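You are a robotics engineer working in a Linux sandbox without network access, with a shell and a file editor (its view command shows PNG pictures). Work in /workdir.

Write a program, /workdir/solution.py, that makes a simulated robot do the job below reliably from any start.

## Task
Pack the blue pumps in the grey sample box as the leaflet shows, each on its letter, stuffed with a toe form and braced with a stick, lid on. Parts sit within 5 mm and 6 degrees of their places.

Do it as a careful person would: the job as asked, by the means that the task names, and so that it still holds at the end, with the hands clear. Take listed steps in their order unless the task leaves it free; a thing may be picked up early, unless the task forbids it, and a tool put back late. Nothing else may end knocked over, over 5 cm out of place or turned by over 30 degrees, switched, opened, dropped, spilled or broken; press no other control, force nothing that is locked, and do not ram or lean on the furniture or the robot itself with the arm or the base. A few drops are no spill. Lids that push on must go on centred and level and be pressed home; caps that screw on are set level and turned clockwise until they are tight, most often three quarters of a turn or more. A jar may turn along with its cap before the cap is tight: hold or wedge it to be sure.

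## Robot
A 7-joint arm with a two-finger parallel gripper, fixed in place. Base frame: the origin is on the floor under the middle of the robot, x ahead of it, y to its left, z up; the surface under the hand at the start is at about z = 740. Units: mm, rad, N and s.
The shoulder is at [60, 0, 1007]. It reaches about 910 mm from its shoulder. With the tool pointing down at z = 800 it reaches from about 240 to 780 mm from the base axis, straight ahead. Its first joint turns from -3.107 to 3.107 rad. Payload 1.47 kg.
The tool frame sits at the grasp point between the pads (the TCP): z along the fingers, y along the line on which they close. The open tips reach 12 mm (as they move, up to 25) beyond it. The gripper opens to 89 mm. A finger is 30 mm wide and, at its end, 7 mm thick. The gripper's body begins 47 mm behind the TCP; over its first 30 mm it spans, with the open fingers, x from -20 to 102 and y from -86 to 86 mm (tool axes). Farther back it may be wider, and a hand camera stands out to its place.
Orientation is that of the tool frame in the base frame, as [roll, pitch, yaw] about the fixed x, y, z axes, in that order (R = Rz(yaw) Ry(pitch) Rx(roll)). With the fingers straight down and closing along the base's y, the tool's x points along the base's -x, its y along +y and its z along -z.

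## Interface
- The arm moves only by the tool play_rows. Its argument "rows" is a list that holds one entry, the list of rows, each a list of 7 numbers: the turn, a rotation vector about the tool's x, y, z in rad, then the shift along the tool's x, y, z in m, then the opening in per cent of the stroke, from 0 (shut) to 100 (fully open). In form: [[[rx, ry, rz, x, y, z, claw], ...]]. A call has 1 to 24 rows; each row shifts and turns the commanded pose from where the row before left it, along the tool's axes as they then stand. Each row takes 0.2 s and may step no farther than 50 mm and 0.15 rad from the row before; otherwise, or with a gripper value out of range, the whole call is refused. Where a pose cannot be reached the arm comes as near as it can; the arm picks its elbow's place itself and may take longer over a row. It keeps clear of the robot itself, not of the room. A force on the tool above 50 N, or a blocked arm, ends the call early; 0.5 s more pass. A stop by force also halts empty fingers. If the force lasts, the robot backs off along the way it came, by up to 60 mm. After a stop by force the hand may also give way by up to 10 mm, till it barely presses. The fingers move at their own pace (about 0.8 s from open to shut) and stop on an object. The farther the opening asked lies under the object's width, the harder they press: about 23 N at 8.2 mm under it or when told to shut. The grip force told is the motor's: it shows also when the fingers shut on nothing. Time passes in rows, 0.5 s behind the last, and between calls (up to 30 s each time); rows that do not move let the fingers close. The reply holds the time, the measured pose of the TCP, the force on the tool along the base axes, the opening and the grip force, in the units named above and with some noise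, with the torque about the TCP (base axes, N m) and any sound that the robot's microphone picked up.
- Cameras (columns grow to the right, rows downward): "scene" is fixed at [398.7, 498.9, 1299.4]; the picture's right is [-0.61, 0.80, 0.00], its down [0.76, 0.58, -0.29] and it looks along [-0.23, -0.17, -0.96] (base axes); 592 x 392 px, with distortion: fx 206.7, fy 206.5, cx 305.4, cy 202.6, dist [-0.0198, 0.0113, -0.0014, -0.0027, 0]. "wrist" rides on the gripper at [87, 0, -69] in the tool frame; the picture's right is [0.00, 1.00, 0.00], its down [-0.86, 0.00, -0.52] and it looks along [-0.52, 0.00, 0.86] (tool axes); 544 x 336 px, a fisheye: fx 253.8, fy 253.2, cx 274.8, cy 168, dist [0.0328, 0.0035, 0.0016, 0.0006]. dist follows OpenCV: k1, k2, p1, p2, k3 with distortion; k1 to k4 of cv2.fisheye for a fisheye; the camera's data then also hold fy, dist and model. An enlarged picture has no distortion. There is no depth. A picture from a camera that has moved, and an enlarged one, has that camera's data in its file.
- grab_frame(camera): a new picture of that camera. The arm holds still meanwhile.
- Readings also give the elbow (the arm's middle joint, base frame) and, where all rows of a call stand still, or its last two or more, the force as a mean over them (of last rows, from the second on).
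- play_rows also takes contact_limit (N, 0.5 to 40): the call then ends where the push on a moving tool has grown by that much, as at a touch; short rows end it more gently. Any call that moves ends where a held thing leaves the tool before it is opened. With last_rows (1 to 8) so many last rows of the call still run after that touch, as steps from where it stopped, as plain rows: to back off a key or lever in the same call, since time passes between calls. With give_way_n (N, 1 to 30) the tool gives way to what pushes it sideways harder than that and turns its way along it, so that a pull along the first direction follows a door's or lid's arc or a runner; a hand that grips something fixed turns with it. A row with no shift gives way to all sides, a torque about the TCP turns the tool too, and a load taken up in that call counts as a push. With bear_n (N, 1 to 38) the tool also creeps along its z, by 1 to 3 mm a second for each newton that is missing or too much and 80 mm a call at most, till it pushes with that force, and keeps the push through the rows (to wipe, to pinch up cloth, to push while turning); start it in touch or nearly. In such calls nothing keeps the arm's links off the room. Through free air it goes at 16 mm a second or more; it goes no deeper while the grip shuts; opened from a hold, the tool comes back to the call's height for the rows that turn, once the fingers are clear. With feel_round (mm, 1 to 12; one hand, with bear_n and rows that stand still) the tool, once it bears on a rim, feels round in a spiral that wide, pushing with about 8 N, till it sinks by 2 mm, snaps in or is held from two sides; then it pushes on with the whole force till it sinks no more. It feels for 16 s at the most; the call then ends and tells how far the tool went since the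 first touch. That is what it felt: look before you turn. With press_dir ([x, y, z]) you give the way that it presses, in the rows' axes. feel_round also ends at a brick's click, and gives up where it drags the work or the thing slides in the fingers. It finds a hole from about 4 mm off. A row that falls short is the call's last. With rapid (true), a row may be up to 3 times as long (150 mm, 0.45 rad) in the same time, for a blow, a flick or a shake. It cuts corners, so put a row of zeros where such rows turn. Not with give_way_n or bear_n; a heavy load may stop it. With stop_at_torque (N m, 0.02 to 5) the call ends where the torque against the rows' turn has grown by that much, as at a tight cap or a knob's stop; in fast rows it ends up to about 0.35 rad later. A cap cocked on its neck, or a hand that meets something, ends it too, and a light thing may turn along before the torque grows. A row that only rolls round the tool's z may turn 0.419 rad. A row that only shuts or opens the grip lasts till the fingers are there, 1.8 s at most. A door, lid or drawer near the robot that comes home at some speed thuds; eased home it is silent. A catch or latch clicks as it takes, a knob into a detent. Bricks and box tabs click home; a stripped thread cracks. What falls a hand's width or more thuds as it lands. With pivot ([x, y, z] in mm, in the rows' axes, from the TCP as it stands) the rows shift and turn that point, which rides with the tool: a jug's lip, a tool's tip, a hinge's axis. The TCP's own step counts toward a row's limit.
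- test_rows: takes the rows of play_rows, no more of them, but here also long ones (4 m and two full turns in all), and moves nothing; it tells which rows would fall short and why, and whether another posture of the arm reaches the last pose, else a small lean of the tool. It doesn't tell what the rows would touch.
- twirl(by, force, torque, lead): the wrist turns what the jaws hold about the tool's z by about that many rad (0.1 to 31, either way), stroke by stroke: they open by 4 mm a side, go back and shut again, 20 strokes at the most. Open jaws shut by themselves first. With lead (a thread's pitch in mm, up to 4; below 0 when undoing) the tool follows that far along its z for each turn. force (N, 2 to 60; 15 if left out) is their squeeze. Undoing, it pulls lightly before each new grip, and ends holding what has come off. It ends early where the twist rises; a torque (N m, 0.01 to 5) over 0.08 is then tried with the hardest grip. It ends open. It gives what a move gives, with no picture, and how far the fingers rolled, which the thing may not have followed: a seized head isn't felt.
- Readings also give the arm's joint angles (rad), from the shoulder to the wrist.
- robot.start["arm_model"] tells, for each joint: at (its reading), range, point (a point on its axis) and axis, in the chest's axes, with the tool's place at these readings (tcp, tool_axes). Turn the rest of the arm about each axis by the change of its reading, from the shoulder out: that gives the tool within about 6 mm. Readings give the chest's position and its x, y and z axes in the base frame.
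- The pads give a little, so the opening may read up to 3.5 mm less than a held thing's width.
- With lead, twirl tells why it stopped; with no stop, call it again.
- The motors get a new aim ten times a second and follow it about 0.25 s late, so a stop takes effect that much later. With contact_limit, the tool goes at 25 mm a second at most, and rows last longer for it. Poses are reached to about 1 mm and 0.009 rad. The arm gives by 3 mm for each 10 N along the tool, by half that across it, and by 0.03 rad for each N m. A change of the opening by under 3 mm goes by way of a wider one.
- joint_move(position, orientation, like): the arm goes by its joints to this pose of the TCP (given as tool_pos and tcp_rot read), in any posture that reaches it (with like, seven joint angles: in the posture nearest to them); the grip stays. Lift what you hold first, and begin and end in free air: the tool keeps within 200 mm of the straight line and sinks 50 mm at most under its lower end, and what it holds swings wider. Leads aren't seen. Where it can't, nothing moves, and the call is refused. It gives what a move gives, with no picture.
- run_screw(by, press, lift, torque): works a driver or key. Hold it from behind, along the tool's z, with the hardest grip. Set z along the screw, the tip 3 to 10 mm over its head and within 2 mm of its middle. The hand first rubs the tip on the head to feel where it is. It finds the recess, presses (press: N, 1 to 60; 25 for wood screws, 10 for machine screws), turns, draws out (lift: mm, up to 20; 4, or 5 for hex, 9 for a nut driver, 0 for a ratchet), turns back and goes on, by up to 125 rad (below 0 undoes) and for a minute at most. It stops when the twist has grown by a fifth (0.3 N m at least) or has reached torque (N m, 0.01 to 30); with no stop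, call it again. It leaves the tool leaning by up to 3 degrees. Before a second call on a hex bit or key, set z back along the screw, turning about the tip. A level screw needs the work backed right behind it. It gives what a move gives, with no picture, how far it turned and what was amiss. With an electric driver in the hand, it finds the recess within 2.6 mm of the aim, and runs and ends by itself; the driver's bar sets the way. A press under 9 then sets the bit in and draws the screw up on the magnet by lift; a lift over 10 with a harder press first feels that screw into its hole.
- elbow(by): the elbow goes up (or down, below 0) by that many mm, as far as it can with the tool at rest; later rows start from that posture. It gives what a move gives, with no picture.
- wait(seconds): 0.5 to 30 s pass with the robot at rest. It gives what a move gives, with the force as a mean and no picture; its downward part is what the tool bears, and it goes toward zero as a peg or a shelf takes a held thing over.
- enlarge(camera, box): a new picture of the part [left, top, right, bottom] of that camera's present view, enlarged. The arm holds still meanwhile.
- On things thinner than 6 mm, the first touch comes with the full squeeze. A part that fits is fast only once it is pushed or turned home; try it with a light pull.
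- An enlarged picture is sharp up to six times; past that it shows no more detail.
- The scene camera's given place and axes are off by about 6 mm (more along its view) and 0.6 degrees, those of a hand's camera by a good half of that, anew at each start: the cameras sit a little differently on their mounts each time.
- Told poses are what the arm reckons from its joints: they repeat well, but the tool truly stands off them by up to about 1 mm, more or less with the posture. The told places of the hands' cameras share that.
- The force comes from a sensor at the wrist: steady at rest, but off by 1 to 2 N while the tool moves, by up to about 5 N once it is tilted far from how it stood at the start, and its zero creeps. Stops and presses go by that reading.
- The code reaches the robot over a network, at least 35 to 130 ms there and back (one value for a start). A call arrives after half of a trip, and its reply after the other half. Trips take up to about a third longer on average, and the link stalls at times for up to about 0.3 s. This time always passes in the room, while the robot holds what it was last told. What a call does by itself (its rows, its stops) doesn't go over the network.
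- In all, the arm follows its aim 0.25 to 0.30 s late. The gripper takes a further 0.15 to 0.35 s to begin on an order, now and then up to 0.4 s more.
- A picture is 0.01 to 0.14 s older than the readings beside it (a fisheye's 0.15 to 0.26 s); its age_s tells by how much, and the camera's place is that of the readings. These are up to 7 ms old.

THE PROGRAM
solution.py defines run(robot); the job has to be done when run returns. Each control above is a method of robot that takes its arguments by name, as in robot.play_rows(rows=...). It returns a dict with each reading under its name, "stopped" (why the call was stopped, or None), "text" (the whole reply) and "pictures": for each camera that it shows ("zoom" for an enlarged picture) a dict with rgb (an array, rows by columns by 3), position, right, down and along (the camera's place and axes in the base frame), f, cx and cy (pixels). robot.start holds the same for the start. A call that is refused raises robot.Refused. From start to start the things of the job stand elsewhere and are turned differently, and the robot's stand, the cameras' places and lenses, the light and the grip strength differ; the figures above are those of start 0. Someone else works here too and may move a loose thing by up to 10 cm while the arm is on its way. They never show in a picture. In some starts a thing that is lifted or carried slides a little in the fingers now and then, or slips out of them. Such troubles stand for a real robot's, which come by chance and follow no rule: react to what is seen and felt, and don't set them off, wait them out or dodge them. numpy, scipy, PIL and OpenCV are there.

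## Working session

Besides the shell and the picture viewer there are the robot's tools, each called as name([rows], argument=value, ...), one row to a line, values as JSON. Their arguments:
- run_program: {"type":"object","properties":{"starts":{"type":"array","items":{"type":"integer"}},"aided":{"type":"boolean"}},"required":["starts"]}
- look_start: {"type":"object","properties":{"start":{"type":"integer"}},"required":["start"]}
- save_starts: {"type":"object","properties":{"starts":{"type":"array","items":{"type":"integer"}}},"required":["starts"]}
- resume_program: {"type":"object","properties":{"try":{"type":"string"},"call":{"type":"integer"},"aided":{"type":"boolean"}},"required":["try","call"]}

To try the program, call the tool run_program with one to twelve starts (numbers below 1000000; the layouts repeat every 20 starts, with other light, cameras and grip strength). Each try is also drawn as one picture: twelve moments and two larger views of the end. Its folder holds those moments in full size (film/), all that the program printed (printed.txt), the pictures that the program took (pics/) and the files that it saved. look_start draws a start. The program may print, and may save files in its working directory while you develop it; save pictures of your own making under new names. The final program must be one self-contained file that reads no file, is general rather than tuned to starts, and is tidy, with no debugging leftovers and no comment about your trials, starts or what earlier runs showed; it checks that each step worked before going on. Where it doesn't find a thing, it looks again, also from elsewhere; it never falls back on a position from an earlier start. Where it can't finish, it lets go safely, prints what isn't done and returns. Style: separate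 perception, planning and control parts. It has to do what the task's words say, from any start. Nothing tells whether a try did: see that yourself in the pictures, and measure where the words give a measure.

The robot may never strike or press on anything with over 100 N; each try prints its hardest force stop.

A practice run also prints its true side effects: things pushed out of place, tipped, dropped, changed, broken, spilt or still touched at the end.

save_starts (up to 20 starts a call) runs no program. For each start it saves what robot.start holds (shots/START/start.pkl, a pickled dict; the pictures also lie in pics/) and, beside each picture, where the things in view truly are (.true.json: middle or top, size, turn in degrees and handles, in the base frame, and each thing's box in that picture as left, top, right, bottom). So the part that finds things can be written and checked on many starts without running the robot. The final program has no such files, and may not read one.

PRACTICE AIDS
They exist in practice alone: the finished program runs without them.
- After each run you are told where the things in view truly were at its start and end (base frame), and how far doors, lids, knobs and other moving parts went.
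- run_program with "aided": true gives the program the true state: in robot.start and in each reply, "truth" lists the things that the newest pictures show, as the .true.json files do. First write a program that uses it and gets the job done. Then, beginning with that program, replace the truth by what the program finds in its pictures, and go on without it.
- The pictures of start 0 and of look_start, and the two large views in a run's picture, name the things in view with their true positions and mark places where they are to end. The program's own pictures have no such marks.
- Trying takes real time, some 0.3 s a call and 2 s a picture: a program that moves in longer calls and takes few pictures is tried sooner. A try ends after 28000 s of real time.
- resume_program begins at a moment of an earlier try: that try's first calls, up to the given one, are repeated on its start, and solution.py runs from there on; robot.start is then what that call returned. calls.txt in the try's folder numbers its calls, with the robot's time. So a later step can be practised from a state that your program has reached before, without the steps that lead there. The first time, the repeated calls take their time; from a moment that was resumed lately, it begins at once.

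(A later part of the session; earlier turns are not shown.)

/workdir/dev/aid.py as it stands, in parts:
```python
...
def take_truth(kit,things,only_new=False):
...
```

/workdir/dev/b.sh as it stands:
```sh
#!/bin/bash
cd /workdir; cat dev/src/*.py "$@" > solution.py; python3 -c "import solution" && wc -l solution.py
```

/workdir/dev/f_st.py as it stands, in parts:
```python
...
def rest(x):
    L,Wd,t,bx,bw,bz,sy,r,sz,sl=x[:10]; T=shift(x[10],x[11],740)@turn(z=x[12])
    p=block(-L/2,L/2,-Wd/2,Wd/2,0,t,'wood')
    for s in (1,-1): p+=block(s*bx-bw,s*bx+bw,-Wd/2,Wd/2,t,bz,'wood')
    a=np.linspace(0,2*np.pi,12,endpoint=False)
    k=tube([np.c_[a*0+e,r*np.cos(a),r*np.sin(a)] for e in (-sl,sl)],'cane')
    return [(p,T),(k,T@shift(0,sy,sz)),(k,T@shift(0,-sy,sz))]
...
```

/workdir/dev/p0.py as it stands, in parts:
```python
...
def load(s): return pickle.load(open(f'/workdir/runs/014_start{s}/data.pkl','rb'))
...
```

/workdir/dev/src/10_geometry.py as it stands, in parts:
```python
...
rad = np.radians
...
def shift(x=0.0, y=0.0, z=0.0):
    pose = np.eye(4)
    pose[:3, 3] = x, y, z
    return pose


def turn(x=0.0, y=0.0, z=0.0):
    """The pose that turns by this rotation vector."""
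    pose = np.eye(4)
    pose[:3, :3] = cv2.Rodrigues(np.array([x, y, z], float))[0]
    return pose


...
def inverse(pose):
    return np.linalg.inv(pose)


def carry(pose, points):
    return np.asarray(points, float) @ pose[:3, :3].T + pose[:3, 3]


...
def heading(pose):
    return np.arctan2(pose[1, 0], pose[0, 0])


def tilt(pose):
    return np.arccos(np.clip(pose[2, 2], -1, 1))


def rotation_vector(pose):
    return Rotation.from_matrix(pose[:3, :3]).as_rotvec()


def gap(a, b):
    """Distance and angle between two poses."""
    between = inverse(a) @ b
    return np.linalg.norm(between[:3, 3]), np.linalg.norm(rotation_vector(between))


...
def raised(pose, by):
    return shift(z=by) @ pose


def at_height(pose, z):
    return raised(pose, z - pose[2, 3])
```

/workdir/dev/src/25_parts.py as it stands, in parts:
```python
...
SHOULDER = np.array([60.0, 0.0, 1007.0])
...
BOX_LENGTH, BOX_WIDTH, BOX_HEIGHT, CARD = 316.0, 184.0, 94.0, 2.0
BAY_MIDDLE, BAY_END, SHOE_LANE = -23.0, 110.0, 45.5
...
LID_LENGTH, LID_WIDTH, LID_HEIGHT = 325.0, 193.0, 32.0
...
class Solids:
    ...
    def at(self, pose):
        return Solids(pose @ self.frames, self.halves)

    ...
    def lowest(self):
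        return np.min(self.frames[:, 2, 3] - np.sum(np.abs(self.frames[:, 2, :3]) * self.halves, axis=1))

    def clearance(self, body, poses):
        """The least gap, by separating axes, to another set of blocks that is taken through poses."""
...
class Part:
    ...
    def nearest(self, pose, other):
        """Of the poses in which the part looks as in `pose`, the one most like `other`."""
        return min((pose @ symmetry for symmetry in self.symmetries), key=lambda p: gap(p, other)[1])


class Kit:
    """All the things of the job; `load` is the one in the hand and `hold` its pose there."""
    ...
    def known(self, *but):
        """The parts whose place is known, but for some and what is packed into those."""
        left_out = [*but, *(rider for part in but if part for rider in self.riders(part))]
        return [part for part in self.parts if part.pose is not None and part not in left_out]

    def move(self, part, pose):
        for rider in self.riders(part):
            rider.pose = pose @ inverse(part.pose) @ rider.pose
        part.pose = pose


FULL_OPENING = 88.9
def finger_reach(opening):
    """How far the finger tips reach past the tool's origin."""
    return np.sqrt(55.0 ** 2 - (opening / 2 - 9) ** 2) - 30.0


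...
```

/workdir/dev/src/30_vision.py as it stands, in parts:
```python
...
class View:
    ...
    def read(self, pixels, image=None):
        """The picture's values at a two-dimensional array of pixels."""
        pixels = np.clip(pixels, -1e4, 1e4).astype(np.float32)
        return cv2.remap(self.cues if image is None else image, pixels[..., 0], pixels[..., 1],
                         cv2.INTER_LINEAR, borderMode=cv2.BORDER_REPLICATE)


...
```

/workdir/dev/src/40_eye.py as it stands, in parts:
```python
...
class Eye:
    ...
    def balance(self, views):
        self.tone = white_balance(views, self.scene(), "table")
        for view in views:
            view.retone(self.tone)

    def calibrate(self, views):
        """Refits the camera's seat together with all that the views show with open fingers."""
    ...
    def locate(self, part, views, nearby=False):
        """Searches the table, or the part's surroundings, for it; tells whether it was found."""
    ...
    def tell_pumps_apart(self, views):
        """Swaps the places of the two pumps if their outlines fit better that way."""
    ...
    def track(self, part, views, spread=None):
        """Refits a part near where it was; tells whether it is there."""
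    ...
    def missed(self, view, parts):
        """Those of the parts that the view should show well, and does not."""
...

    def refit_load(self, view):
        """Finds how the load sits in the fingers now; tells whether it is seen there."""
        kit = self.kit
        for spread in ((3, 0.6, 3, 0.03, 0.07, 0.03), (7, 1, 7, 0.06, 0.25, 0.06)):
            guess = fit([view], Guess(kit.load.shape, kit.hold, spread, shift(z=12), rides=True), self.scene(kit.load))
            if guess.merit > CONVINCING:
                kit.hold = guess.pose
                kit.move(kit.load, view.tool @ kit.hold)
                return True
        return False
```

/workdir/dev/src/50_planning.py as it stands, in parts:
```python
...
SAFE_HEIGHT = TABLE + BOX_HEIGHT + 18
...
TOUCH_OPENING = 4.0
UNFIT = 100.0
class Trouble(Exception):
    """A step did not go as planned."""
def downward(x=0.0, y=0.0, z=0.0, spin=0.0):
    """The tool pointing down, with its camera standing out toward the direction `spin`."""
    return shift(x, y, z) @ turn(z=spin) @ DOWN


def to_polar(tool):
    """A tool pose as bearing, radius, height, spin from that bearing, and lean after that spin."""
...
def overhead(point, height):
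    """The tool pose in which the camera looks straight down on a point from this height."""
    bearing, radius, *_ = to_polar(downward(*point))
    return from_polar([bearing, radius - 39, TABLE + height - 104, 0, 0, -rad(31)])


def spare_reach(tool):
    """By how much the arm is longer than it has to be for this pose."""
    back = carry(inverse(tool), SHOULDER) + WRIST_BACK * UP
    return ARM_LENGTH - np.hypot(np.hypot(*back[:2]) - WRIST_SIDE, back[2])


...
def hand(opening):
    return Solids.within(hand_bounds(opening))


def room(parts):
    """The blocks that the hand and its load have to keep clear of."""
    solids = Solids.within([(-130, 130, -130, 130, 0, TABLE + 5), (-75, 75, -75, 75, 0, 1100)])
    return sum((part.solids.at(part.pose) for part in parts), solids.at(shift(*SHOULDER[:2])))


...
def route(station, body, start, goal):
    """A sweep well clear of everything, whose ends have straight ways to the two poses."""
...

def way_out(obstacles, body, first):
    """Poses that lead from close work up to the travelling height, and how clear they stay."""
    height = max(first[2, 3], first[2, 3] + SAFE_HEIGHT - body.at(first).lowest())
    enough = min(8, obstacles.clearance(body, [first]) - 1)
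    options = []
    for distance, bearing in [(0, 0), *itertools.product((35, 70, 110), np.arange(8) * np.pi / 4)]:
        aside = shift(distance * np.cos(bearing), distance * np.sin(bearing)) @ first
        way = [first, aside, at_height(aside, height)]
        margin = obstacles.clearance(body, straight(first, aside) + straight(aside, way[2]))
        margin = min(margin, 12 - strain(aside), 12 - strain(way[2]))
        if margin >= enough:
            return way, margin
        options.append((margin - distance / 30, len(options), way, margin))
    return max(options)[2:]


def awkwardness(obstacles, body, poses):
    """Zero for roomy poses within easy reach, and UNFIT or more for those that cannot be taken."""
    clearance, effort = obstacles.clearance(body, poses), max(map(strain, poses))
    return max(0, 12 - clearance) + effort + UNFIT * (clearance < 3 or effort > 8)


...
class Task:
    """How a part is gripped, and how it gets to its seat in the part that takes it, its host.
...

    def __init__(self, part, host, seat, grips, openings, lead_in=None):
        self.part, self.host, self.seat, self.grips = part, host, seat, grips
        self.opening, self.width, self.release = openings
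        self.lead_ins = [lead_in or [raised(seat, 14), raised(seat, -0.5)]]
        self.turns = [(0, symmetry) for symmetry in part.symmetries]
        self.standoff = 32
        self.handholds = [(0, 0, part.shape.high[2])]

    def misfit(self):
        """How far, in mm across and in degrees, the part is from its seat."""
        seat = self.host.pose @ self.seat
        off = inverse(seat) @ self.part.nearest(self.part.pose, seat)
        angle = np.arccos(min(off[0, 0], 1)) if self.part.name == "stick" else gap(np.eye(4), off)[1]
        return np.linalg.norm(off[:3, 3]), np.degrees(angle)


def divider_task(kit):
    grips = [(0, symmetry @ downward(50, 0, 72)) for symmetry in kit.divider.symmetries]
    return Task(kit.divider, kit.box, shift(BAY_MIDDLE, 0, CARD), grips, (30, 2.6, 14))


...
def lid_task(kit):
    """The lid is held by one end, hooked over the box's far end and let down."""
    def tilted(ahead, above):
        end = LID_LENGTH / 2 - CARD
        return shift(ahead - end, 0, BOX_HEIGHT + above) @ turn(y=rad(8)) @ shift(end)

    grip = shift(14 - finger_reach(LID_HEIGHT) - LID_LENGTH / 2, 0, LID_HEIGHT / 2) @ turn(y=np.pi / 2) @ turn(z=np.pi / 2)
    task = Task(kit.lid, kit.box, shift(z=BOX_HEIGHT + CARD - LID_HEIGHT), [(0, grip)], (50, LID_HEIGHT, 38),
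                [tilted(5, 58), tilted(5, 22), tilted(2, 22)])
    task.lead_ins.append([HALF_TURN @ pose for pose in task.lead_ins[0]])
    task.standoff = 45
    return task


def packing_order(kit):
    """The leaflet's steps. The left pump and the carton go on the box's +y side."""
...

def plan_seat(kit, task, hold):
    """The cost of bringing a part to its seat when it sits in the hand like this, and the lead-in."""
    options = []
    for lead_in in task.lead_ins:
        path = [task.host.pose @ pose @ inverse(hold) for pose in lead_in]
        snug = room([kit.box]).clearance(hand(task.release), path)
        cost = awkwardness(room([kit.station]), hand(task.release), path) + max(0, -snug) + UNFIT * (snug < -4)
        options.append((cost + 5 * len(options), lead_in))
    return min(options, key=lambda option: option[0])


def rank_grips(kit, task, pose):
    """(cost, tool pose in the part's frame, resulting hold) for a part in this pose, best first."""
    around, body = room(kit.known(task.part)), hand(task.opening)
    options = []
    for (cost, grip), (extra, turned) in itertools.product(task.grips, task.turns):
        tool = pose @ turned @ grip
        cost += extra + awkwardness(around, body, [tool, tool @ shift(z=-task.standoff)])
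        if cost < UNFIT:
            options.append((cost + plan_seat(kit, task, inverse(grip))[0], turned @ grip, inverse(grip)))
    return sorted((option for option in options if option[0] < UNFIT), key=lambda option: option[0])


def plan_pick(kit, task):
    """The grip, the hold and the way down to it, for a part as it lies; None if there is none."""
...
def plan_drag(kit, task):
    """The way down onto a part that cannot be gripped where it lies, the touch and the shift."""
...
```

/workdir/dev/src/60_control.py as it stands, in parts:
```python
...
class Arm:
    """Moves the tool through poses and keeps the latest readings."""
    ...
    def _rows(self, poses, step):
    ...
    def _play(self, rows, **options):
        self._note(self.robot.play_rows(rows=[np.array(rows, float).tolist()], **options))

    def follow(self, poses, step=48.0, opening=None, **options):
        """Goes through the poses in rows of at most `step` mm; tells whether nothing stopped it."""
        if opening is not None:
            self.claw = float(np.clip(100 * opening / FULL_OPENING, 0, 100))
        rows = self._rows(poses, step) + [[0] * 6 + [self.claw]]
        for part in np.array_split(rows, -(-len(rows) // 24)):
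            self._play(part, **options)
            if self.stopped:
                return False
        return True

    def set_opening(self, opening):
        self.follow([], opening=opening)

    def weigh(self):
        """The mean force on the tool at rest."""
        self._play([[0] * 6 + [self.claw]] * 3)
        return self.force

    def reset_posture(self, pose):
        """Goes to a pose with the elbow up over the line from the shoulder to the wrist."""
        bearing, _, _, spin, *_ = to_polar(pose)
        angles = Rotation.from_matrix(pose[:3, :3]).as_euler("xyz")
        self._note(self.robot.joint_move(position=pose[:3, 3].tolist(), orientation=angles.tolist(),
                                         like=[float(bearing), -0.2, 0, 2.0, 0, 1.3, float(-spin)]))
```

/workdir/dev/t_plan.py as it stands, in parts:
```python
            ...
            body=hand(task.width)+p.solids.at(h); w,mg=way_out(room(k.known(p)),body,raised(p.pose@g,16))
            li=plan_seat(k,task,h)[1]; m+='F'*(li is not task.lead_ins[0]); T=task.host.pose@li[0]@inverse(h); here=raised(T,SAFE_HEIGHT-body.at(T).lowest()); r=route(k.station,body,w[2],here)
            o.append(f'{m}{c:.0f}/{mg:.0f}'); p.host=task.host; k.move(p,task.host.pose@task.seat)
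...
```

View /workdir/start0/pics/000_scene.png

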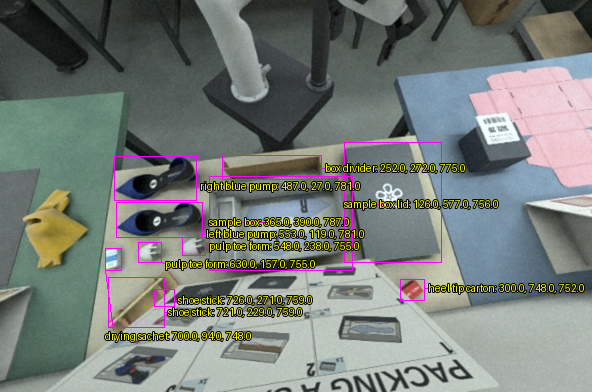

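```bash
cd /workdir; cat dev/off.py dev/p0.py dev/t_find.py; ls runs | tail -20; ls runs/014_start22; python3 - <<'E'
import pickle
s=pickle.load(open('shots/0/start.pkl','rb'))
print({k:(v if k not in('pictures','arm_model') else '...') for k,v in s.items()})
E
```

```text
"offline helpers on top of src"
import sys,glob,json,pickle,os
for f in sorted(glob.glob('/workdir/dev/src/*.py')): exec(compile(open(f).read(),f,'exec'))
def save(n,im): cv2.imwrite(f'/workdir/dev/v/{n}.png',np.ascontiguousarray(im[:,:,::-1]) if im.ndim==3 else im)
def pic(path):
    c=json.load(open(path[:-4]+'.json')); c['rgb']=cv2.imread(path)[:,:,::-1].copy(); return c
def calviews(n='005'):
    C=pickle.load(open(f'/workdir/dev/cal_{n}.pkl','rb')); V={}
    for k,c in C.items():
        d=dict(c); d.update(position=c['p'],right=c['R'][0],down=c['R'][1],along=c['R'][2],cx=c['cx']+.5,cy=c['cy']+.5); V[k]=View(d)
    return V
def draw(view,items,others=(),sc=1,width=1.5,crop=False):
    im=cv2.resize(view.rgb,None,fx=sc,fy=sc,interpolation=cv2.INTER_CUBIC); P=[]
    for i,(s,p) in enumerate(items):
        o=Outline(view,s,p,[x for j,x in enumerate(items) if j!=i]+list(others),4); off,w=o.match(width)
        for q,a,b,pl,k in zip(o.pixels,off,w,o.plain,o.scales):
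            col=(0,255,0) if b>0 and abs(a)<max(1.2,k*.8) else ((255,160,0) if pl else (255,0,0))
            u,v=((q+.5)*sc).astype(int); im[v:v+1+(sc>1),u:u+1+(sc>1)]=col
        P.append(o.pixels)
    if crop:
        P=np.vstack(P)*sc
        if len(P):
            c=(P.min(0)+P.max(0))/2; h=int((P.max(0)-P.min(0)).max()/2+12); im=cv2.resize(cv2.getRectSubPix(im,(2*h,2*h),tuple(map(float,np.round(c)+.5))),(crop,crop),interpolation=cv2.INTER_AREA)
        else: im=cv2.resize(im,(crop,crop))
    return im
def grid(ims,cols):
    H=max(i.shape[0] for i in ims);W=max(i.shape[1] for i in ims)
    ims=[cv2.copyMakeBorder(i,0,H-i.shape[0],0,W-i.shape[1],0) for i in ims]
    while len(ims)%cols: ims.append(np.zeros_like(ims[0]))
    return np.vstack([np.hstack(ims[r:r+cols]) for r in range(0,len(ims),cols)])
def shapefit(build,x0,sig,views,others=(),widths=(4,3,2,1.5,1,1,.8),verbose=True,count=400):
    "build(x)->list of (pieces,pose)"
    x=np.array(x0,float); x0=x.copy(); sig=np.broadcast_to(np.array(sig,float),x.shape)
    for wd in widths:
        items=[(Shape(p),T) for p,T in build(x)]
        O=[(i,Outline(v,s,T,[y for j,y in enumerate(items) if j!=i]+list(others),wd*2.5,count)) for v in views for i,(s,T) in enumerate(items)]
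        O=[(i,o) for i,o in O if len(o.points)]
        M=[o.match(wd) for _,o in O]
        off=np.concatenate([m[0]/o.scales for m,(_,o) in zip(M,O)]); w=np.concatenate([m[1]*o.weights for m,(_,o) in zip(M,O)])
        def sl(x):
            B=build(x); cs=[np.concatenate([q for q,_ in p])[items[i][0].kept].reshape(-1,3) for i,(p,T) in enumerate(B)]; r=[]
            for i,o in O:
                e=items[i][0].edges[o.edges]; P=cs[i][e[:,0]]*(1-o.shares)+cs[i][e[:,1]]*o.shares
                r.append(np.sum((o.view.project(carry(B[i][1],P))-o.pixels)*o.normals,1)/o.scales)
            return np.concatenate(r)
        J=np.stack([sl(x+np.eye(len(x))[k]*sig[k]*.01)/.01 for k in range(len(x))],1); d=np.zeros(len(x))
        for it in range(8):
            r=off-J@d; ww=w/(1+(r/(wd*.5))**2)**2/.7**2
            d=np.linalg.solve(J.T@(J*ww[:,None])+np.eye(len(x)),J.T@(ww*off)-(x-x0)/sig)
        x=x+d*sig
        if verbose: print(wd,len(off),'med',np.median(np.abs(off[w>0])).round(2),'inl',np.mean((np.abs(off)<1)&(w>0)).round(2))
    return x
np.set_printoptions(suppress=True,linewidth=200,precision=2)
exec(open('/workdir/dev/off.py').read()); exec(open('/workdir/dev/aid.py').read())
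def load(s): return pickle.load(open(f'/workdir/runs/014_start{s}/data.pkl','rb'))
STARTS=[20,21,22,23,24,25,26,27,28,29,31,36]
import time
def mkviews(d,idx,mount=np.zeros(6),tone=1.0): return [View(d['D'][i]['pic'],mount,d['D'][i]['tool'],d['D'][i]['opening'],tone) for i in idx]
def truekit(d,upto=4):
    k=Kit()
    for e in d['D'][:upto]: take_truth(k,e['truth'])
    return k
def table_tone(views,kit):
    px=[]
    for v in views:
        P=np.stack(np.meshgrid(np.arange(4,540,8.),np.arange(4,330,8.)),-1).reshape(-1,2); P=P[v.shows(P)]
        dep,col,own=cast(v.origin,v.rays(P),[(p.shape,p.pose) for p in kit.known()]+v.hand)
        P=P[(own==0)&(col==COLOUR_INDEX['table'])].astype(int); px.append(v.rgb[P[:,1],P[:,0]])
    return [np.median(p,axis=0) if len(p)>30 else None for p in px]
def err(p,part): return min((inverse(q)@p for q in part.equals(part.pose)),key=lambda e:abs(heading(e)))
def sh(e,n=0): return f'{e[0,3]:.{n}f},{e[1,3]:.{n}f},{np.degrees(heading(e)):.{n}f}'
def err(p,part): return min((inverse(part.pose@q)@p for q in part.symmetries),key=lambda e:abs(heading(e)))
exec(open('/workdir/dev/p0.py').read())
np.set_printoptions(precision=0)
for s in STARTS:
    d=load(s); k=truekit(d); t=time.time(); K=Kit(); E=Eye(K)
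    V=[E.view(e['pic'],e['tool'],e['opening']) for e in d['D'][:6]]
    E.find_table(V[:1]); [E.locate(p,V[:4]) for p in K.parts[1:3]]; E.balance(V); miss=[p.name for p in K.parts[3:] if not E.locate(p,V[:4])]
    b=K.pumps[0].pose; E.tell_pumps_apart(V[:4]); t1=time.time()-t; sw=b is not K.pumps[0].pose
    E.calibrate(V)
    e=[(p.name,min((err(p.pose,q) for q in k.parts if q.name==p.name),key=lambda e:np.hypot(*e[:2,3]))) for p in K.known()]
    print(s,miss,sw,[(n,sh(x)) for n,x in e if np.hypot(*x[:2,3])>3.5 or abs(heading(x))>.04],f'{t1:.1f} {time.time()-t:.1f}')
006_start16
007_start16
008_start16
009_start16
010_start16
011_start16
012_start16
013_start16
014_start20
014_start21
014_start22
014_start23
014_start24
014_start25
014_start26
014_start27
014_start28
014_start29
014_start31
014_start36
calls.txt
data.pkl
film
film.png
pics
printed.txt
solution.py
{'stopped': None, 'text': 'time: 0.0\ntool_pos: [56.9, 354.7, 1047.0]\ntcp_rot: [-3.141, 0.0, 3.142]\nft_force: [0.0, 0.0, 0.0]\ntorque: [0.0, 0.0, 0.0]\ngripper_width: 88.8\ngrip_force: 0.0\njoint angles: [1.576, -0.422, 0.002, 2.222, 0.0, 1.342, -1.564]\nelbow: [60.1, -71.9, 1296.2]\nchest position: [0.1, 0.1, 1007.0]\nchest axes: [[1.0, 0.0, 0.0], [0.0, 1.0, 0.0], [0.0, 0.0, 1.0]]', 'time': 0.0, 'tool_pos': [56.9, 354.7, 1047.0], 'tcp_rot': [-3.141, 0.0, 3.142], 'ft_force': [0.0, 0.0, 0.0], 'torque': [0.0, 0.0, 0.0], 'gripper_width': 88.8, 'grip_force': 0.0, 'joint angles': [1.576, -0.422, 0.002, 2.222, 0.0, 1.342, -1.564], 'elbow': [60.1, -71.9, 1296.2], 'chest position': [0.1, 0.1, 1007.0], 'chest axes': [[1.0, 0.0, 0.0], [0.0, 1.0, 0.0], [0.0, 0.0, 1.0]], 'pictures': '...', 'arm_model': '...'}
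```

```bash
cd /workdir; cat dev/x5.py; echo ------; cat dev/x4.py; echo -----; cat dev/xb.py; echo ----; head -30 runs/013_start16/calls.txt; cat runs/013_start16/printed.txt | head -40
```

```text
import pickle
def run(robot):
    x=X(robot); k=x.k; a=x.a; D=[]
    def snap(tag):
        r=x.look(); D.append(dict(tag=tag,pic=r['pictures']['wrist'],tool=a.pose.copy(),opening=a.opening,truth=r['truth']))
    b=to_polar(a.pose)[0]
    a.reset_posture(overhead(carry(shift(60)@turn(z=b),[440,0,0]),440)); snap('first')
    if k.station.pose is None: a.follow(sweep(a.pose,overhead(k.box.pose[:3,3],440))); x.look()
    S=k.station.pose
    for u,v in ((250,310),(190,0),(250,-310)):
        a.follow(sweep(a.pose,overhead(carry(S,[u,v,0]),420))); snap('survey')
    for s in (0,np.pi):
        x.travel(k.box.pose@downward(0,0,215,s)); snap('cal')
    for p,G,o in [(k.divider,downward(0,0,140,0),30)]+[(p,downward(-68,-26,140,rad(6)),24) for p in k.pumps]+[(p,downward(-28,0,140,np.pi),32) for p in k.forms]+[(k.sachet,downward(0,0,140,np.pi/2),66),(k.sticks[0],downward(24,0,120,0),20),(k.carton,downward(0,0,140,0),46),(k.lid,downward(0,0,200,0),24)]:
        if p.pose is None: print('unseen',p.name); continue
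        Ts=[from_polar(to_polar(T@G)-[0,d,0,0,0,l]) for T in p.equals(p.pose) for l in (0,.15,.3,.45) for d in (0,40)]
        T=min(Ts,key=lambda T:strain(T)+np.pi-tilt(T)+max(0,14-room([k.station]).clearance(hand(88),[T])))
        try: x.travel(T,o); snap(p.name)
        except Trouble as e: print(p.name,e)
    pickle.dump(dict(D=D,poses=[p.pose for p in k.parts]),open('data.pkl','wb'))
------
def run(robot):
    x=X(robot); k=x.k; a=x.a; a.claw=0
    k.station.pose=shift(298.5,0,740); k.box.pose=shift(505.6,15,740)@turn(z=rad(-90))
    L=k.lid; L.pose=shift(422,323,887.5)@turn(z=rad(-5))@turn(y=rad(.8)); G=inverse(L.pose)@a.pose; x.load=(L,G)
    def lid(tiltd,dx,dz,dy=0): return k.box.pose@shift(-160.5+dx,dy,94+dz)@turn(y=rad(tiltd))@shift(160.5)@G
    x.travel(lid(0,4,70)); x.look(); x.look('scene')
    a.follow([lid(8,4,62)],step=10); x.look(); 
    a.follow([lid(8,4,21)],step=3,contact_limit=3); x.say('down'); x.look(); x.look('scene')
    a.follow([lid(8,2,21)@shift(y=4)],opening=42); x.say('open')
    a.follow([a.pose@shift(z=-60)],step=6); x.say('out'); x.look(); print(show(inverse(k.box.pose)@L.pose),L.truth); x.look('scene'); x.load=None
    a.follow([raised(a.pose,110)],step=30); x.travel(k.box.pose@downward(0,0,190,np.pi/2),24); x.look(); print(show(inverse(k.box.pose)@L.pose),L.truth)
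    T=k.box.pose@downward(0,0,96+24.9,np.pi/2); a.follow([raised(T,12)]); a.follow([raised(T,-3)],step=2,contact_limit=3); x.say('touch')
    a.follow([raised(a.pose,-6)],step=1,contact_limit=15); x.say('press'); a.follow([raised(a.pose,150)]); x.look(); print(show(inverse(k.box.pose)@L.pose),L.truth)
-----
class X:
    def __init__(s,robot):
        s.r=robot; s.a=Arm(robot); s.k=Kit(); s.load=None; take_truth(s.k,robot.start.get('truth',[]))
    def say(s,m):
        a=s.a; print(f"[{a.reply['time']:.0f}] {m}: {show(a.pose)} F{a.force} T{np.array(a.reply['torque'])*1000} w{a.opening:.1f} g{a.reply['grip_force']} q{np.degrees(a.joints).round().astype(int)} {(a.stopped or '')[:50]}")
    def look(s,cam='wrist',box=None):
        r=s.r.grab_frame(camera=cam) if box is None else s.r.enlarge(camera=cam,box=box)
        take_truth(s.k,r['truth']); return r
    def body(s,opening=None):
        b=hand(max(opening or 0,s.a.opening))
        return b+s.load[0].solids.at(inverse(s.load[1])) if s.load else b
    def out(s,T,opening=None,but=()):
        return way_out(room(s.k.known(*but,*(s.load[:1] if s.load else ()))),s.body(opening),T)
    def rise(s):
        w,m=s.out(s.a.pose); s.a.follow(w[:1],step=5); s.a.follow(w[1:],step=25); s.say(f'rise {m:.1f}')
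    def travel(s,goal,opening=None):
        s.a.follow(route(s.k.station,s.body(opening),s.a.pose,goal),opening=opening); s.say('travel')
    def come(s,T,opening=None,but=()):
        w,m=s.out(T,opening,but); print('   margin',m,'at',room(s.k.known(*but,*(s.load[:1] if s.load else ()))).clearance(hand(opening or s.a.opening),[T])); s.travel(w[2],opening); s.look(); return w
    def survey(s):
        b=heading(s.k.station.pose) if s.k.station.pose is not None else heading(s.k.box.pose)+np.pi/2
        s.a.reset_posture(from_polar([b,380,1080,0,0,0])); s.say('home')
        for d in (-.6,0,.6):
            s.a.follow(sweep(s.a.pose,from_polar([b+d,420,1080,0,0,-.45]))); s.look()
        print([p.name for p in s.k.parts if p.pose is None])
    def pick(s,part,G,opening,lift=70):
        T=part.pose@G
        s.travel(T@shift(z=-60),opening); s.look()
        T=part.pose@G
        s.a.follow([T@shift(z=-60),T@shift(z=-25)]); s.a.follow([T],step=5,contact_limit=6); s.say('down')
        s.a.set_opening(0); s.say('shut'); s.load=(part,inverse(part.pose)@s.a.pose)
        s.a.follow([raised(s.a.pose,10)],step=4); s.a.follow([raised(s.a.pose,lift)],step=20); s.a.weigh(); s.say('lift'); s.look(); s.held()
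    def held(s):
        p,G=s.load; print('   held: expect',show(s.a.pose@inverse(G)),'truth',show(p.pose),p.truth['tilt'],p.truth['foot_top_z'])
    def place(s,goal,opening,over=105):
        p,G=s.load; T=goal@G
        s.travel(raised(T,over)); s.look(); s.held()
        s.a.follow([raised(T,12)],step=5,contact_limit=5); s.say('near'); s.look(); s.held()
        s.a.follow([raised(T,-1)],step=2,contact_limit=3); s.say('set')
        s.a.set_opening(opening); s.say('open'); s.load=None
        s.a.follow([s.a.pose@shift(z=-30)],step=5); s.a.follow([raised(s.a.pose,70)]); s.look(); s.report(p,goal)
    def report(s,p,goal): print('   PLACED',p.name,'err',show(inverse(goal)@p.pose),p.truth['tilt'],'box',show(s.k.box.pose))
def best(Ts): return min(Ts,key=lambda T:abs(to_polar(T)[3]))
----
1 3.3 s joint_move
2 5.7 s play_rows
3 5.8 s grab_frame
4 8.0 s play_rows
5 8.1 s grab_frame
6 10.4 s play_rows
7 10.4 s grab_frame
8 14.5 s play_rows
9 14.6 s grab_frame
10 15.8 s play_rows
11 17.9 s play_rows
12 19.3 s play_rows
13 20.9 s play_rows
14 22.5 s play_rows
15 23.7 s play_rows
16 23.8 s grab_frame
17 26.2 s play_rows
18 26.2 s grab_frame
19 30.9 s play_rows
20 31.0 s grab_frame
21 33.4 s play_rows
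22 34.6 s play_rows
23 36.8 s play_rows
24 38.0 s play_rows
25 38.1 s grab_frame
26 41.1 s play_rows
27 41.2 s grab_frame
28 42.5 s play_rows
29 44.3 s play_rows
30 45.7 s play_rows
[276] travel: [506.7 172.  919.7] h-0.3 t89.3 F[-0.3  0.4 -0.9] T[120.  10.  50.] w31.5 g27.6 q[ 37  55  15  75 -64 131  54] 
[282] down: [507.8 169.6 869.7] h-0.2 t97.1 F[-0.7  0.3 -1. ] T[100.   0.  80.] w31.5 g28.4 q[ 34  56  16  77 -60 123  59] 
[283] open: [507.6 170.8 873.2] h-0.7 t97.1 F[-0.3  0.3 -0.7] T[-60.  10.  50.] w42.2 g0.2 q[ 35  56  16  76 -59 124  59] 
[286] out: [508.4 230.  881. ] h-0.7 t97.1 F[-0.3 -0.1 -0.3] T[-40.  10.  40.] w41.4 g0.1 q[ 42  65  14  58 -60 131  52] 
[ 1.  0. 64.] h0.0 t0.0 {'name': 'sample box lid', 'centre': [506.0, 27.0, 820.0], 'size': [325.0, 193.0, 32.0], 'yaw': -90.0, 'tilt': 0, 'foot_top_z': [804.0, 836.0]}
[292] travel: [505.2  28.1 930. ] h0.2 t179.9 F[-0.4  0.2 -0.2] T[-30. -40.   0.] w23.6 g0.0 q[-17  -2  21 126   1  56   3] 
[ 1.  0. 64.] h0.0 t0.0 {'name': 'sample box lid', 'centre': [506.0, 27.0, 820.0], 'size': [325.0, 193.0, 32.0], 'yaw': -90.0, 'tilt': 0, 'foot_top_z': [804.0, 836.0]}
[295] touch: [506.4  28.  861.8] h0.2 t179.9 F[-0.9  0.3  0.7] T[-50. -40.  10.] w23.6 g0.0 q[-17   4  20 131  -2  45   5] stopped in row 8: the force on the tool changed by
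[297] press: [506.5  27.8 861.1] h0.2 t179.8 F[-4.7  0.2 10.2] T[-60.  60.   0.] w23.9 g0.1 q[-17   5  20 131  -2  45   5] 
[ 1.  0. 64.] h0.0 t0.0 {'name': 'sample box lid', 'centre': [506.0, 27.0, 820.0], 'size': [325.0, 193.0, 32.0], 'yaw': -90.0, 'tilt': 0, 'foot_top_z': [804.0, 836.0]}
```

```bash
cd /workdir; python3 - <<'E'
import re
p='dev/src/50_planning.py'; s=open(p).read()
old=s[s.index("    grip = shift(14 - finger_reach(LID_HEIGHT)"):s.index("    task.standoff = 45")]
new='''    pinch = shift(z=-finger_reach(LID_HEIGHT))
    grips = [(abs(skew) / 3, shift(14 - LID_LENGTH / 2, 0, LID_HEIGHT / 2) @ turn(z=rad(skew))
              @ turn(y=np.pi / 2) @ turn(z=np.pi / 2) @ pinch) for skew in (0, 8, 16, 24)]
    task = Task(kit.lid, kit.box, shift(z=BOX_HEIGHT + CARD - LID_HEIGHT), grips, (50, LID_HEIGHT, 38),
                [tilted(5, 58), tilted(5, 22), tilted(2, 22)])
'''
s=s.replace(old,new); open(p,'w').write(s)
p='dev/t_plan.py'; s=open(p).read()
s=s.replace("m+='F'*(li is not task.lead_ins[0]);","m+=f'S{np.degrees(np.arctan2(g[1,2],g[0,2])):.0f}:'*(p is k.lid);"); open(p,'w').write(s)
E
time python3 dev/t_plan.py
```

```text
20 0/12 0/12 0/12 3/12 0/12 4/12 6/12 D[-54.  14.]L24:7/12 1/12 S0:0/12 7.5s
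21 0/12 0/12 0/12 9/7 0/12 3/12 5/11 D[-82.  82.]L36:0/12 1/12 S0:0/10 7.5s
22 0/12 0/12 0/12 D[-31.   8.]L0:3/12 0/12 3/12 5/9 D[-21.  77.]L36:4/12 1/12 S0:0/12 9.3s
23 0/12 0/12 0/12 11/12 0/12 3/12 5/12 D[-82.  82.]L36:3/12 1/12 S0:0/12 7.2s
24 0/12 1/12 0/12 3/12 0/12 3/12 3/12 D[-92.   0.]L24:2/5 1/12 S16:6/10 7.6s
25 0/12 3/12 0/12 3/12 0/12 3/10 4/12 D[-43.  11.]L24:3/9 1/12 S8:5/11 7.3s
26 0/12 0/12 0/12 10/12 0/12 4/12 5/12 D[ 0. 92.]L36:8/12 1/12 S0:0/11 7.6s
27 0/12 0/12 0/12 D[-31.  -8.]L0:3/12 0/12 3/12 5/10 D[-65.  65.]L24:5/10 1/12 S0:0/12 8.2s
28 0/12 3/12 0/12 14/12 0/12 4/12 5/12 D[-69.  40.]L24:10/9 1/12 S0:0/12 6.8s
29 0/12 0/12 0/12 6/12 0/12 4/12 8/8 D[-92.   0.]L24:2/3 1/12 S8:3/12 7.1s
31 0/12 0/12 0/12 D[-14. -54.]L12:3/8 3/12 3/12 12/11 D[-34.  59.]L24:0/12 1/12 S0:0/12 8.1s
36 7/12 3/12 0/12 7/12 0/12 3/12 5/12 7/12 1/12 S0:0/12 4.7s
10 2/12 3/12 0/12 3/12 0/12 3/11 4/9 D[-66.  18.]L12:0/12 1/12 S0:0/11 7.5s
12 0/12 0/12 0/12 6/12 0/12 0/11 2/12 D[-40.  69.]L24:3/10 1/12 S0:0/12 7.1s
13 0/12 0/12 0/12 3/12 0/12 0/12 0/12 D[-100.   58.]L24:0/5 1/12 S0:0/12 6.7s
14 7/12 0/12 0/12 6/12 0/12 0/12 1/12 D[-31.   8.]L24:3/10 1/12 S0:0/12 7.5s
15 0/12 0/12 0/12 0/12 ? 0/10 0/11 D[-14.  54.]L12:3/12 1/12 S0:0/11 7.3s
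17 0/12 0/12 0/12 14/12 0/12 0/12 1/12 D[-31.   8.]L24:8/10 1/12 S0:0/11 7.5s
18 0/12 0/12 0/12 5/12 0/12 0/12 0/12 D[-40.  69.]L12:3/12 1/12 S0:0/10 7.3s
19 0/12 0/12 0/12 3/12 0/12 0/12 1/12 D[-31.  31.]L12:0/8 1/12 S0:0/12 7.8s
real	2m28.533s
user	2m25.900s
sys	0m0.193s
```

```bash
cd /workdir; python3 - <<'E'
p='dev/src/50_planning.py'; s=open(p).read()
s=s.replace("self.lead_ins = [lead_in or [raised(seat, 14), raised(seat, -0.5)]]","self.lead_in = lead_in")
s=s.replace("grips, openings, lead_in=None):","grips, openings, lead_in):")
s=s.replace('''    return Task(kit.divider, kit.box, shift(BAY_MIDDLE, 0, CARD), grips, (30, 2.6, 14))''','''    seat = shift(BAY_MIDDLE, 0, CARD)
    return Task(kit.divider, kit.box, seat, grips, (30, 2.6, 14), [raised(seat, 14), raised(seat, -0.5)])''')
old=s[s.index("def plan_seat("):s.index("def rank_grips(")]
new='''def seating_cost(kit, task, hold):
    """How awkward it is to bring a part to its seat when it sits in the hand like this."""
    path, body = task.tool_path(hold), hand(task.release)
    snug = room([kit.box]).clearance(body, path)
    return awkwardness(room([kit.station]), body, path) + max(0, -snug) + UNFIT * (snug < -4)


'''
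s=s.replace(old,new).replace("plan_seat(kit, task, inverse(grip))[0]","seating_cost(kit, task, inverse(grip))")
s=s.replace('''    def misfit(self):''','''    def tool_path(self, hold):
        """The tool's poses along the lead-in."""
        return [self.host.pose @ pose @ inverse(hold) for pose in self.lead_in]

    def misfit(self):''')
s=s.replace('''def spare_reach(''','''def lookout(station, point, height):
    """A pose over the free part of the table from which the camera has a good view of a point."""
    x, y, _ = carry(inverse(station.pose), point)
    return overhead(carry(station.pose, (np.clip(x, 60, 250), np.clip(y, -380, 380), 0)), height)


def spare_reach(''')
s=s.replace('''def way_out(obstacles, body, first):
    """Poses that lead from close work up to the travelling height, and how clear they stay."""
    height = max(first[2, 3], first[2, 3] + SAFE_HEIGHT - body.at(first).lowest())
''','''def aloft(body, pose):
    """The pose, raised until the hand and its load are at the travelling height."""
    return raised(pose, max(0, SAFE_HEIGHT - body.at(pose).lowest()))


def way_out(obstacles, body, first):
    """Poses that lead from close work up to the travelling height, and how clear they stay."""
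''').replace("way = [first, aside, at_height(aside, height)]","way = [first, aside, aloft(body, aside)]")
open(p,'w').write(s)
p='dev/t_plan.py'; s=open(p).read()
s=s.replace("li=plan_seat(k,task,h)[1];","li=task.lead_in;"); open(p,'w').write(s)
p='dev/src/60_control.py'; s=open(p).read()
s=s.replace('''        if opening is not None:
            self.claw = float(np.clip(100 * opening / FULL_OPENING, 0, 100))
        rows = self._rows(poses, step) + [[0] * 6 + [self.claw]]
        for part in np.array_split(rows, -(-len(rows) // 24)):
            self._play(part, **options)
            if self.stopped:
                return False
        return True

    def set_opening(self, opening):
        self.follow([], opening=opening)

    def weigh(self):
        """The mean force on the tool at rest."""
        self._play([[0] * 6 + [self.claw]] * 3)
        return self.force
''','''        rows = self._rows(poses, step)
        for part in np.array_split(rows, -(-len(rows) // 24)) if rows else ():
            self._play(part, **options)
            if self.stopped:
                return False
        return True

    def set_opening(self, opening):
        claw = float(np.clip(100 * opening / FULL_OPENING, 0, 100))
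        if claw != self.claw:
            self.claw = claw
            self._play([[0] * 6 + [claw]] * 2)

    def picture(self):
        reply = self.robot.grab_frame(camera="wrist")
        self._note(reply)
        return reply["pictures"]["wrist"]

    def raise_elbow(self):
        """Brings the elbow back up if it has drifted to one side."""
        if abs(self.joints[2]) > 0.6:
            self._note(self.robot.elbow(by=300))
''').replace("def follow(self, poses, step=48.0, opening=None, **options)","def follow(self, poses, step=48.0, **options)")
open(p,'w').write(s)
E
cat > dev/src/70_job.py <<'E'
# ======================================================================================
# The job
# ======================================================================================

ATTEMPTS = 7
SURVEYS = [[(250, 310), (190, 0), (250, -310)], [(150, -380), (240, -170), (240, 170), (150, 380)]]


class Packer:
    """Carries out the leaflet's steps and checks each of them."""

    def __init__(self, robot):
        self.arm, self.kit = Arm(robot), Kit()
        self.eye = Eye(self.kit)

    # Moving

    def body(self):
        body = hand(self.arm.opening)
        return body + self.kit.load.solids.at(self.kit.hold) if self.kit.load else body

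    def go(self, poses, **manner):
        if not self.arm.follow(poses, **manner):
            raise Trouble(self.arm.stopped)

    def creep(self, poses):
        self.go(poses, step=6, contact_limit=6)

    def rise(self):
        way, _ = way_out(room(self.kit.known(self.kit.load)), self.body(), self.arm.pose)
        self.creep(way)

    def travel(self, goal):
        first, *way = route(self.kit.station, self.body(), self.arm.pose, goal)
        self.creep([first])
        self.go(way)
        self.arm.raise_elbow()
        self.creep([goal])

    # Looking

    def look(self):
        picture = self.arm.picture()
        if self.kit.load:
            self.kit.move(self.kit.load, self.arm.pose @ self.kit.hold)
        return self.eye.view(picture, self.arm.pose, self.arm.opening)

    def look_from(self, pose):
        self.travel(pose)
        return self.look()

    def scan(self, places):
        station = self.kit.station
        return [self.look_from(lookout(station, carry(station.pose, (x, y, 0)), 420)) for x, y in places]

    def find_table(self):
        start = to_polar(self.arm.pose)[0]
        for bearing in np.clip(start + np.array([0, -0.8, 0.8, -1.6, 1.6]), -2.6, 2.6):
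            self.arm.reset_posture(overhead(carry(shift(*SHOULDER[:2]) @ turn(z=bearing), (440, 0, 0)), 440))
            view = self.look()
            if self.eye.find_table([view]):
                return view
        raise Trouble("the table is not to be seen")

    def survey(self):
        """Finds all the things, and how the camera sits on the hand."""
        kit, eye = self.kit, self.eye
        views = [self.find_table(), *self.scan(SURVEYS[0])]
        for part in kit.parts[1:]:
            eye.locate(part, views)
            if part is kit.lid:
                eye.balance(views)
        for part in kit.parts:
            if part.pose is None:
                self.find(part)
        eye.tell_pumps_apart(views)
        eye.calibrate(views + self.views_of_box())

    def views_of_box(self):
        return [self.look_from(self.kit.box.pose @ downward(0, 0, 215, spin)) for spin in (0, np.pi)]

    def find(self, part, view=None):
        """Looks for a part in the view at hand, then from above its last place, then everywhere."""
        if part.pose is not None:
            if view and self.eye.locate(part, [view], nearby=True):
                return
            if self.eye.locate(part, [self.look_from(lookout(self.kit.station, part.pose[:3, 3], 380))], nearby=True):
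                return
        for places in SURVEYS:
            if self.eye.locate(part, self.scan(places)):
                return
        raise Trouble(f"the {part.name} is not to be seen")

    def confirm(self, part):
        """Checks from here that a part and its neighbours are still where the plan has them."""
        planned, here, view = part.pose, self.arm.pose, self.look()
        self.find(part, view)
        distance, angle = gap(planned, part.pose)
        if distance > 9 or angle > rad(9) or gap(here, self.arm.pose)[0] > 3:
            raise Trouble(f"the {part.name} is not where it was")
        loose = [other for other in self.kit.known(part, self.kit.station, self.kit.load) if not other.host]
        for other in self.eye.missed(view, loose):
            before = other.pose
            if self.eye.locate(other, [view], nearby=True) and gap(before, other.pose)[0] > 9:
                raise Trouble(f"the {other.name} is not where it was")
        return view

    # Handling

    def come_down(self, part, way, opening):
        """Follows a way down to a part, looking before and after; returns how far off the plan was."""
        planned = part.pose
        self.arm.set_opening(opening)
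        self.travel(way[0])
        self.confirm(part)
        self.creep([part.pose @ inverse(planned) @ pose for pose in way])
        if not self.eye.track(part, [self.look()]):
            raise Trouble(f"the {part.name} is not under the hand")
        return part.pose @ inverse(planned)

    def drag(self, task):
        """Slides a part with the finger tips to where it can be gripped."""
        arm, part = self.arm, task.part
        way, touch, slide = plan_drag(self.kit, task)
        touch = self.come_down(part, way, TOUCH_OPENING) @ touch
        if arm.follow([raised(touch, 8), raised(touch, -5)], step=2, contact_limit=3):
            raise Trouble(f"the {part.name} is not felt")
        start = arm.pose
        arm.follow([slide @ start], step=6, bear_n=4, press_dir=(-arm.pose[2, :3]).tolist())
        part.pose = shift(*(arm.pose - start)[:2, 3]) @ part.pose
        self.go([raised(arm.pose, 20)], step=6)
        self.rise()
        self.find(part)

    def fetch(self, task):
        kit, arm, part = self.kit, self.arm, task.part
        for _ in range(3):
            plan = plan_pick(kit, task)
            if plan:
                break
            self.drag(task)
        else:
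            raise Trouble(f"the {part.name} does not slide")
        grip, hold, way = plan
        self.come_down(part, way, task.opening)
        tool = part.pose @ grip
        self.creep([tool @ shift(z=-task.standoff), tool])
        arm.set_opening(0)
        kit.load, kit.hold = part, hold
        if not task.fills(arm.opening):
            raise Trouble(f"the fingers have not closed on the {part.name}")
        self.creep([raised(arm.pose, 16)])
        self.rise()

    def sight_seat(self, task, view):
        """Refits the load and its host."""
        if not self.eye.refit_load(view):
            raise Trouble(f"the {task.part.name} is not seen in the hand")
        self.eye.track(task.host, [view])

    def deliver(self, task):
        kit, arm = self.kit, self.arm
        self.travel(aloft(self.body(), task.tool_path(kit.hold)[0]))
        self.sight_seat(task, self.confirm(kit.box))
        first = task.tool_path(kit.hold)[0]
        self.creep([aloft(self.body(), first), first])
        self.sight_seat(task, self.look())
        path = task.tool_path(kit.hold)
        arm.follow(path, step=2, contact_limit=3)
        if gap(arm.pose, path[-1])[0] > 5:
            self.go([arm.pose, path[0]], step=4)
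            raise Trouble(f"the {task.part.name} does not go in")
        self.let_go(task)
        task.part.host = task.host
        kit.move(task.part, task.host.pose @ task.seat)
        self.rise()

    def let_go(self, task):
        self.arm.set_opening(task.release)
        self.kit.load = None
        self.go([self.arm.pose @ shift(z=-task.standoff)], step=5)

    def verify(self, task, views):
        if not self.eye.track(task.part, views, (3, 3, 1, 0.02, 0.02, 0.05)):
            raise Trouble(f"the {task.part.name} is not seen in its place")
        distance, angle = task.misfit()
        if distance > 4.5 or angle > 5.5:
            raise Trouble(f"the {task.part.name} is off by {distance:.1f} mm and {angle:.1f} degrees")

    def press_lid(self):
        top = self.kit.box.pose @ downward(0, 0, BOX_HEIGHT + CARD + finger_reach(24), np.pi / 2)
        self.arm.set_opening(24)
        self.look_from(raised(top, 90))
        self.arm.follow([raised(top, 30), raised(top, -3)], step=3, contact_limit=3)
        self.arm.follow([raised(self.arm.pose, -6)], step=1, contact_limit=15)
        self.go([raised(top, 120)])
        self.look()

    def back_off(self, task):
        if self.kit.load and not task.fills(self.arm.opening):
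            self.arm.set_opening(task.opening)
            self.kit.load = None
        self.rise()

    def carry_out(self, task):
        for _ in range(ATTEMPTS):
            try:
                if not self.kit.load:
                    self.fetch(task)
                self.deliver(task)
                break
            except Trouble as trouble:
                print(f"Once more: {trouble}.")
                self.back_off(task)
        else:
            raise Trouble(f"the {task.part.name} is not packed")
        if task.part is self.kit.lid:
            self.press_lid()
        else:
            try:
                self.verify(task, [self.look()])
            except Trouble as trouble:
                print(trouble)

    def pack(self):
        self.survey()
        tasks = packing_order(self.kit)
        for task in tasks:
            if task.part is self.kit.carton:
                self.drag(tasks[-1])
            if task.part is self.kit.lid:
                self.views_of_box()
            self.carry_out(task)


def run(robot):
    try:
        Packer(robot).pack()
    except Trouble as trouble:
        print(f"Not done: {trouble}.")
E
python3 - <<'E'
p='/workdir/dev/src/50_planning.py'; s=open(p).read()
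s=s.replace('''    def tool_path(self''','''    def fills(self, opening):
        """Whether shut fingers that stand this far apart can have the part between them."""
        return max(0.5 * self.width, self.width - 4) < opening < self.width + 2.5

    def tool_path(self''')
open(p,'w').write(s)
E
cat > dev/log.py <<'E'
# ---- dev logging (monkeypatch)
exec(open('/workdir/dev/aid.py').read())
import pickle,traceback,time as _t
class LG: f=None; P=None; T=None; D=[]; depth=0; n=0
def log(*a):
    LG.f.write(f"[{LG.P.arm.reply['time']:.0f}|{LG.n}] "+' '.join(map(str,a))+'\n'); LG.f.flush()
def terr(part,pose=None):
    pose=part.pose if pose is None else pose
    c=[q for q in LG.T.parts if q.name==part.name and q.pose is not None]
    if not c or pose is None: return '-'
    q=min(c,key=lambda q:gap(q.pose,pose)[0]); e=min((inverse(q.pose@s)@pose for s in part.symmetries),key=lambda e:abs(heading(e)))
    return f"({e[0,3]:.1f},{e[1,3]:.1f},{e[2,3]:.1f},{np.degrees(heading(e)):.1f}|t{np.degrees(tilt(pose)):.0f}/{q.truth.get('tilt')})"
_note=Arm._note
def note(s,r):
    _note(s,r); LG.n+=1
    if 'truth' in r:
        for p in LG.T.parts[1:]:
            if sum(t['name']==getattr(p,'truth',{}).get('name') for t in r['truth'])==2: p.pose=None
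        take_truth(LG.T,r['truth'])
    if s.stopped and LG.P: log('  STOP',s.stopped[:150],'F',s.force,'w',s.opening)
Arm._note=note
_fo=Arm.follow
def fo(s,poses,step=48.0,**o):
    r=_fo(s,poses,step,**o); d,a=gap(s.pose,poses[-1])
    if r and (d>1.5 or a>.012) and 'bear_n' not in o: log(f'  short {d:.1f} {a:.3f} q',np.degrees(s.joints).round().astype(int))
    return r
Arm.follow=fo
_re=Arm.raise_elbow
def re_(s):
    q=s.joints; _re(s)
    if q is not s.joints: log('  elbow',np.degrees(q[2]).round(),np.degrees(s.joints[2]).round())
Arm.raise_elbow=re_
_so=Arm.set_opening
def so(s,o):
    _so(s,o)
    if o==0: log('  shut',s.opening)
Arm.set_opening=so
_look=Packer.look
def look(s):
    v=_look(s); k=s.kit
    LG.D.append(dict(pic=s.arm.reply['pictures']['wrist'],tool=s.arm.pose.copy(),opening=s.arm.opening,truth=s.arm.reply.get('truth'),n=LG.n,poses=[p.pose for p in k.parts],hosts=[k.parts.index(p.host) if p.host else None for p in k.parts],load=k.parts.index(k.load) if k.load else None,hold=k.hold,mount=s.eye.mount,tone=s.eye.tone))
    return v
Packer.look=look
_fit=fit
def fit(views,guess,others):
    g=_fit(views,guess,others); LG.G.append(g); return g
LG.G=[]
def wrap_eye(name):
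    f=getattr(Eye,name)
    def g(s,*a,**k):
        LG.G=[]; h=s.kit.hold; r=f(s,*a,**k); p=s.kit.load if name=='refit_load' else a[0]
        b=max(LG.G,key=lambda g:g.merit); x=''
        if name=='refit_load': x=f'dh {(s.kit.hold[:3,3]-h[:3,3])} {np.degrees(rotation_vector(s.kit.hold@inverse(h)))}'
        if len(LG.D)>6 or not r: log(f'  #{len(LG.D)-1}',name[:5],p.name,'OK' if r else 'FAIL',f'm{b.merit:.2f} n{b.seen:.0f} c{b.colour:.2f}',terr(p),x)
        return r
    setattr(Eye,name,g)
for n_ in ('locate','track','refit_load'): wrap_eye(n_)
def wrap_job(name,after=None):
    f=getattr(Packer,name)
    def g(s,*a,**k):
        t=a[0] if a and isinstance(a[0],Task) else None
        if not after: log(name.upper(),t.part.name if t else '')
        try: return f(s,*a,**k)
        finally:
            if after: log(name.upper(),after(s,t))
    setattr(Packer,name,g)
def true_misfit(s,t):
    def tr(p):
        c=[q for q in LG.T.parts if q.name==p.name and q.pose is not None]
        return min(c,key=lambda q:gap(q.pose,p.pose)[0]).pose if c else p.pose
    seat=tr(t.host)@t.seat; e=inverse(seat)@t.part.nearest(tr(t.part),seat); m=inverse(t.host.pose@t.seat)@t.part.nearest(t.part.pose,t.host.pose@t.seat)
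    return f'{t.part.name} est {m[:3,3]} {np.degrees(heading(m)):.1f} true {e[:3,3]} {np.degrees(heading(e)):.1f}'
for n_ in ('drag','fetch','deliver','press_lid'): wrap_job(n_)
wrap_job('verify',true_misfit)
wrap_job('survey',lambda s,t:' '.join(p.name[:7]+terr(p).split('|')[0] for p in s.kit.parts[1:]))
_init=Packer.__init__
def init(s,r): _init(s,r); LG.P=s
Packer.__init__=init
_run=run
def run(robot):
    global print
    LG.f=open('log.txt','w'); LG.T=Kit(); LG.D=[]; LG.n=-1; LG.P=None
    print=lambda *a: log('PRINT',*a)
    try: _run(robot)
    except Exception: log('CRASH',traceback.format_exc()[-900:])
    finally:
        log('END cpu',round(_t.process_time())); pickle.dump(LG.D,open('data.pkl','wb'))
E
dev/b.sh dev/log.py; df -h /workdir | tail -1
```

```text
1782 solution.py
/dev/vda        252G  1.8G   80G   3% /
```

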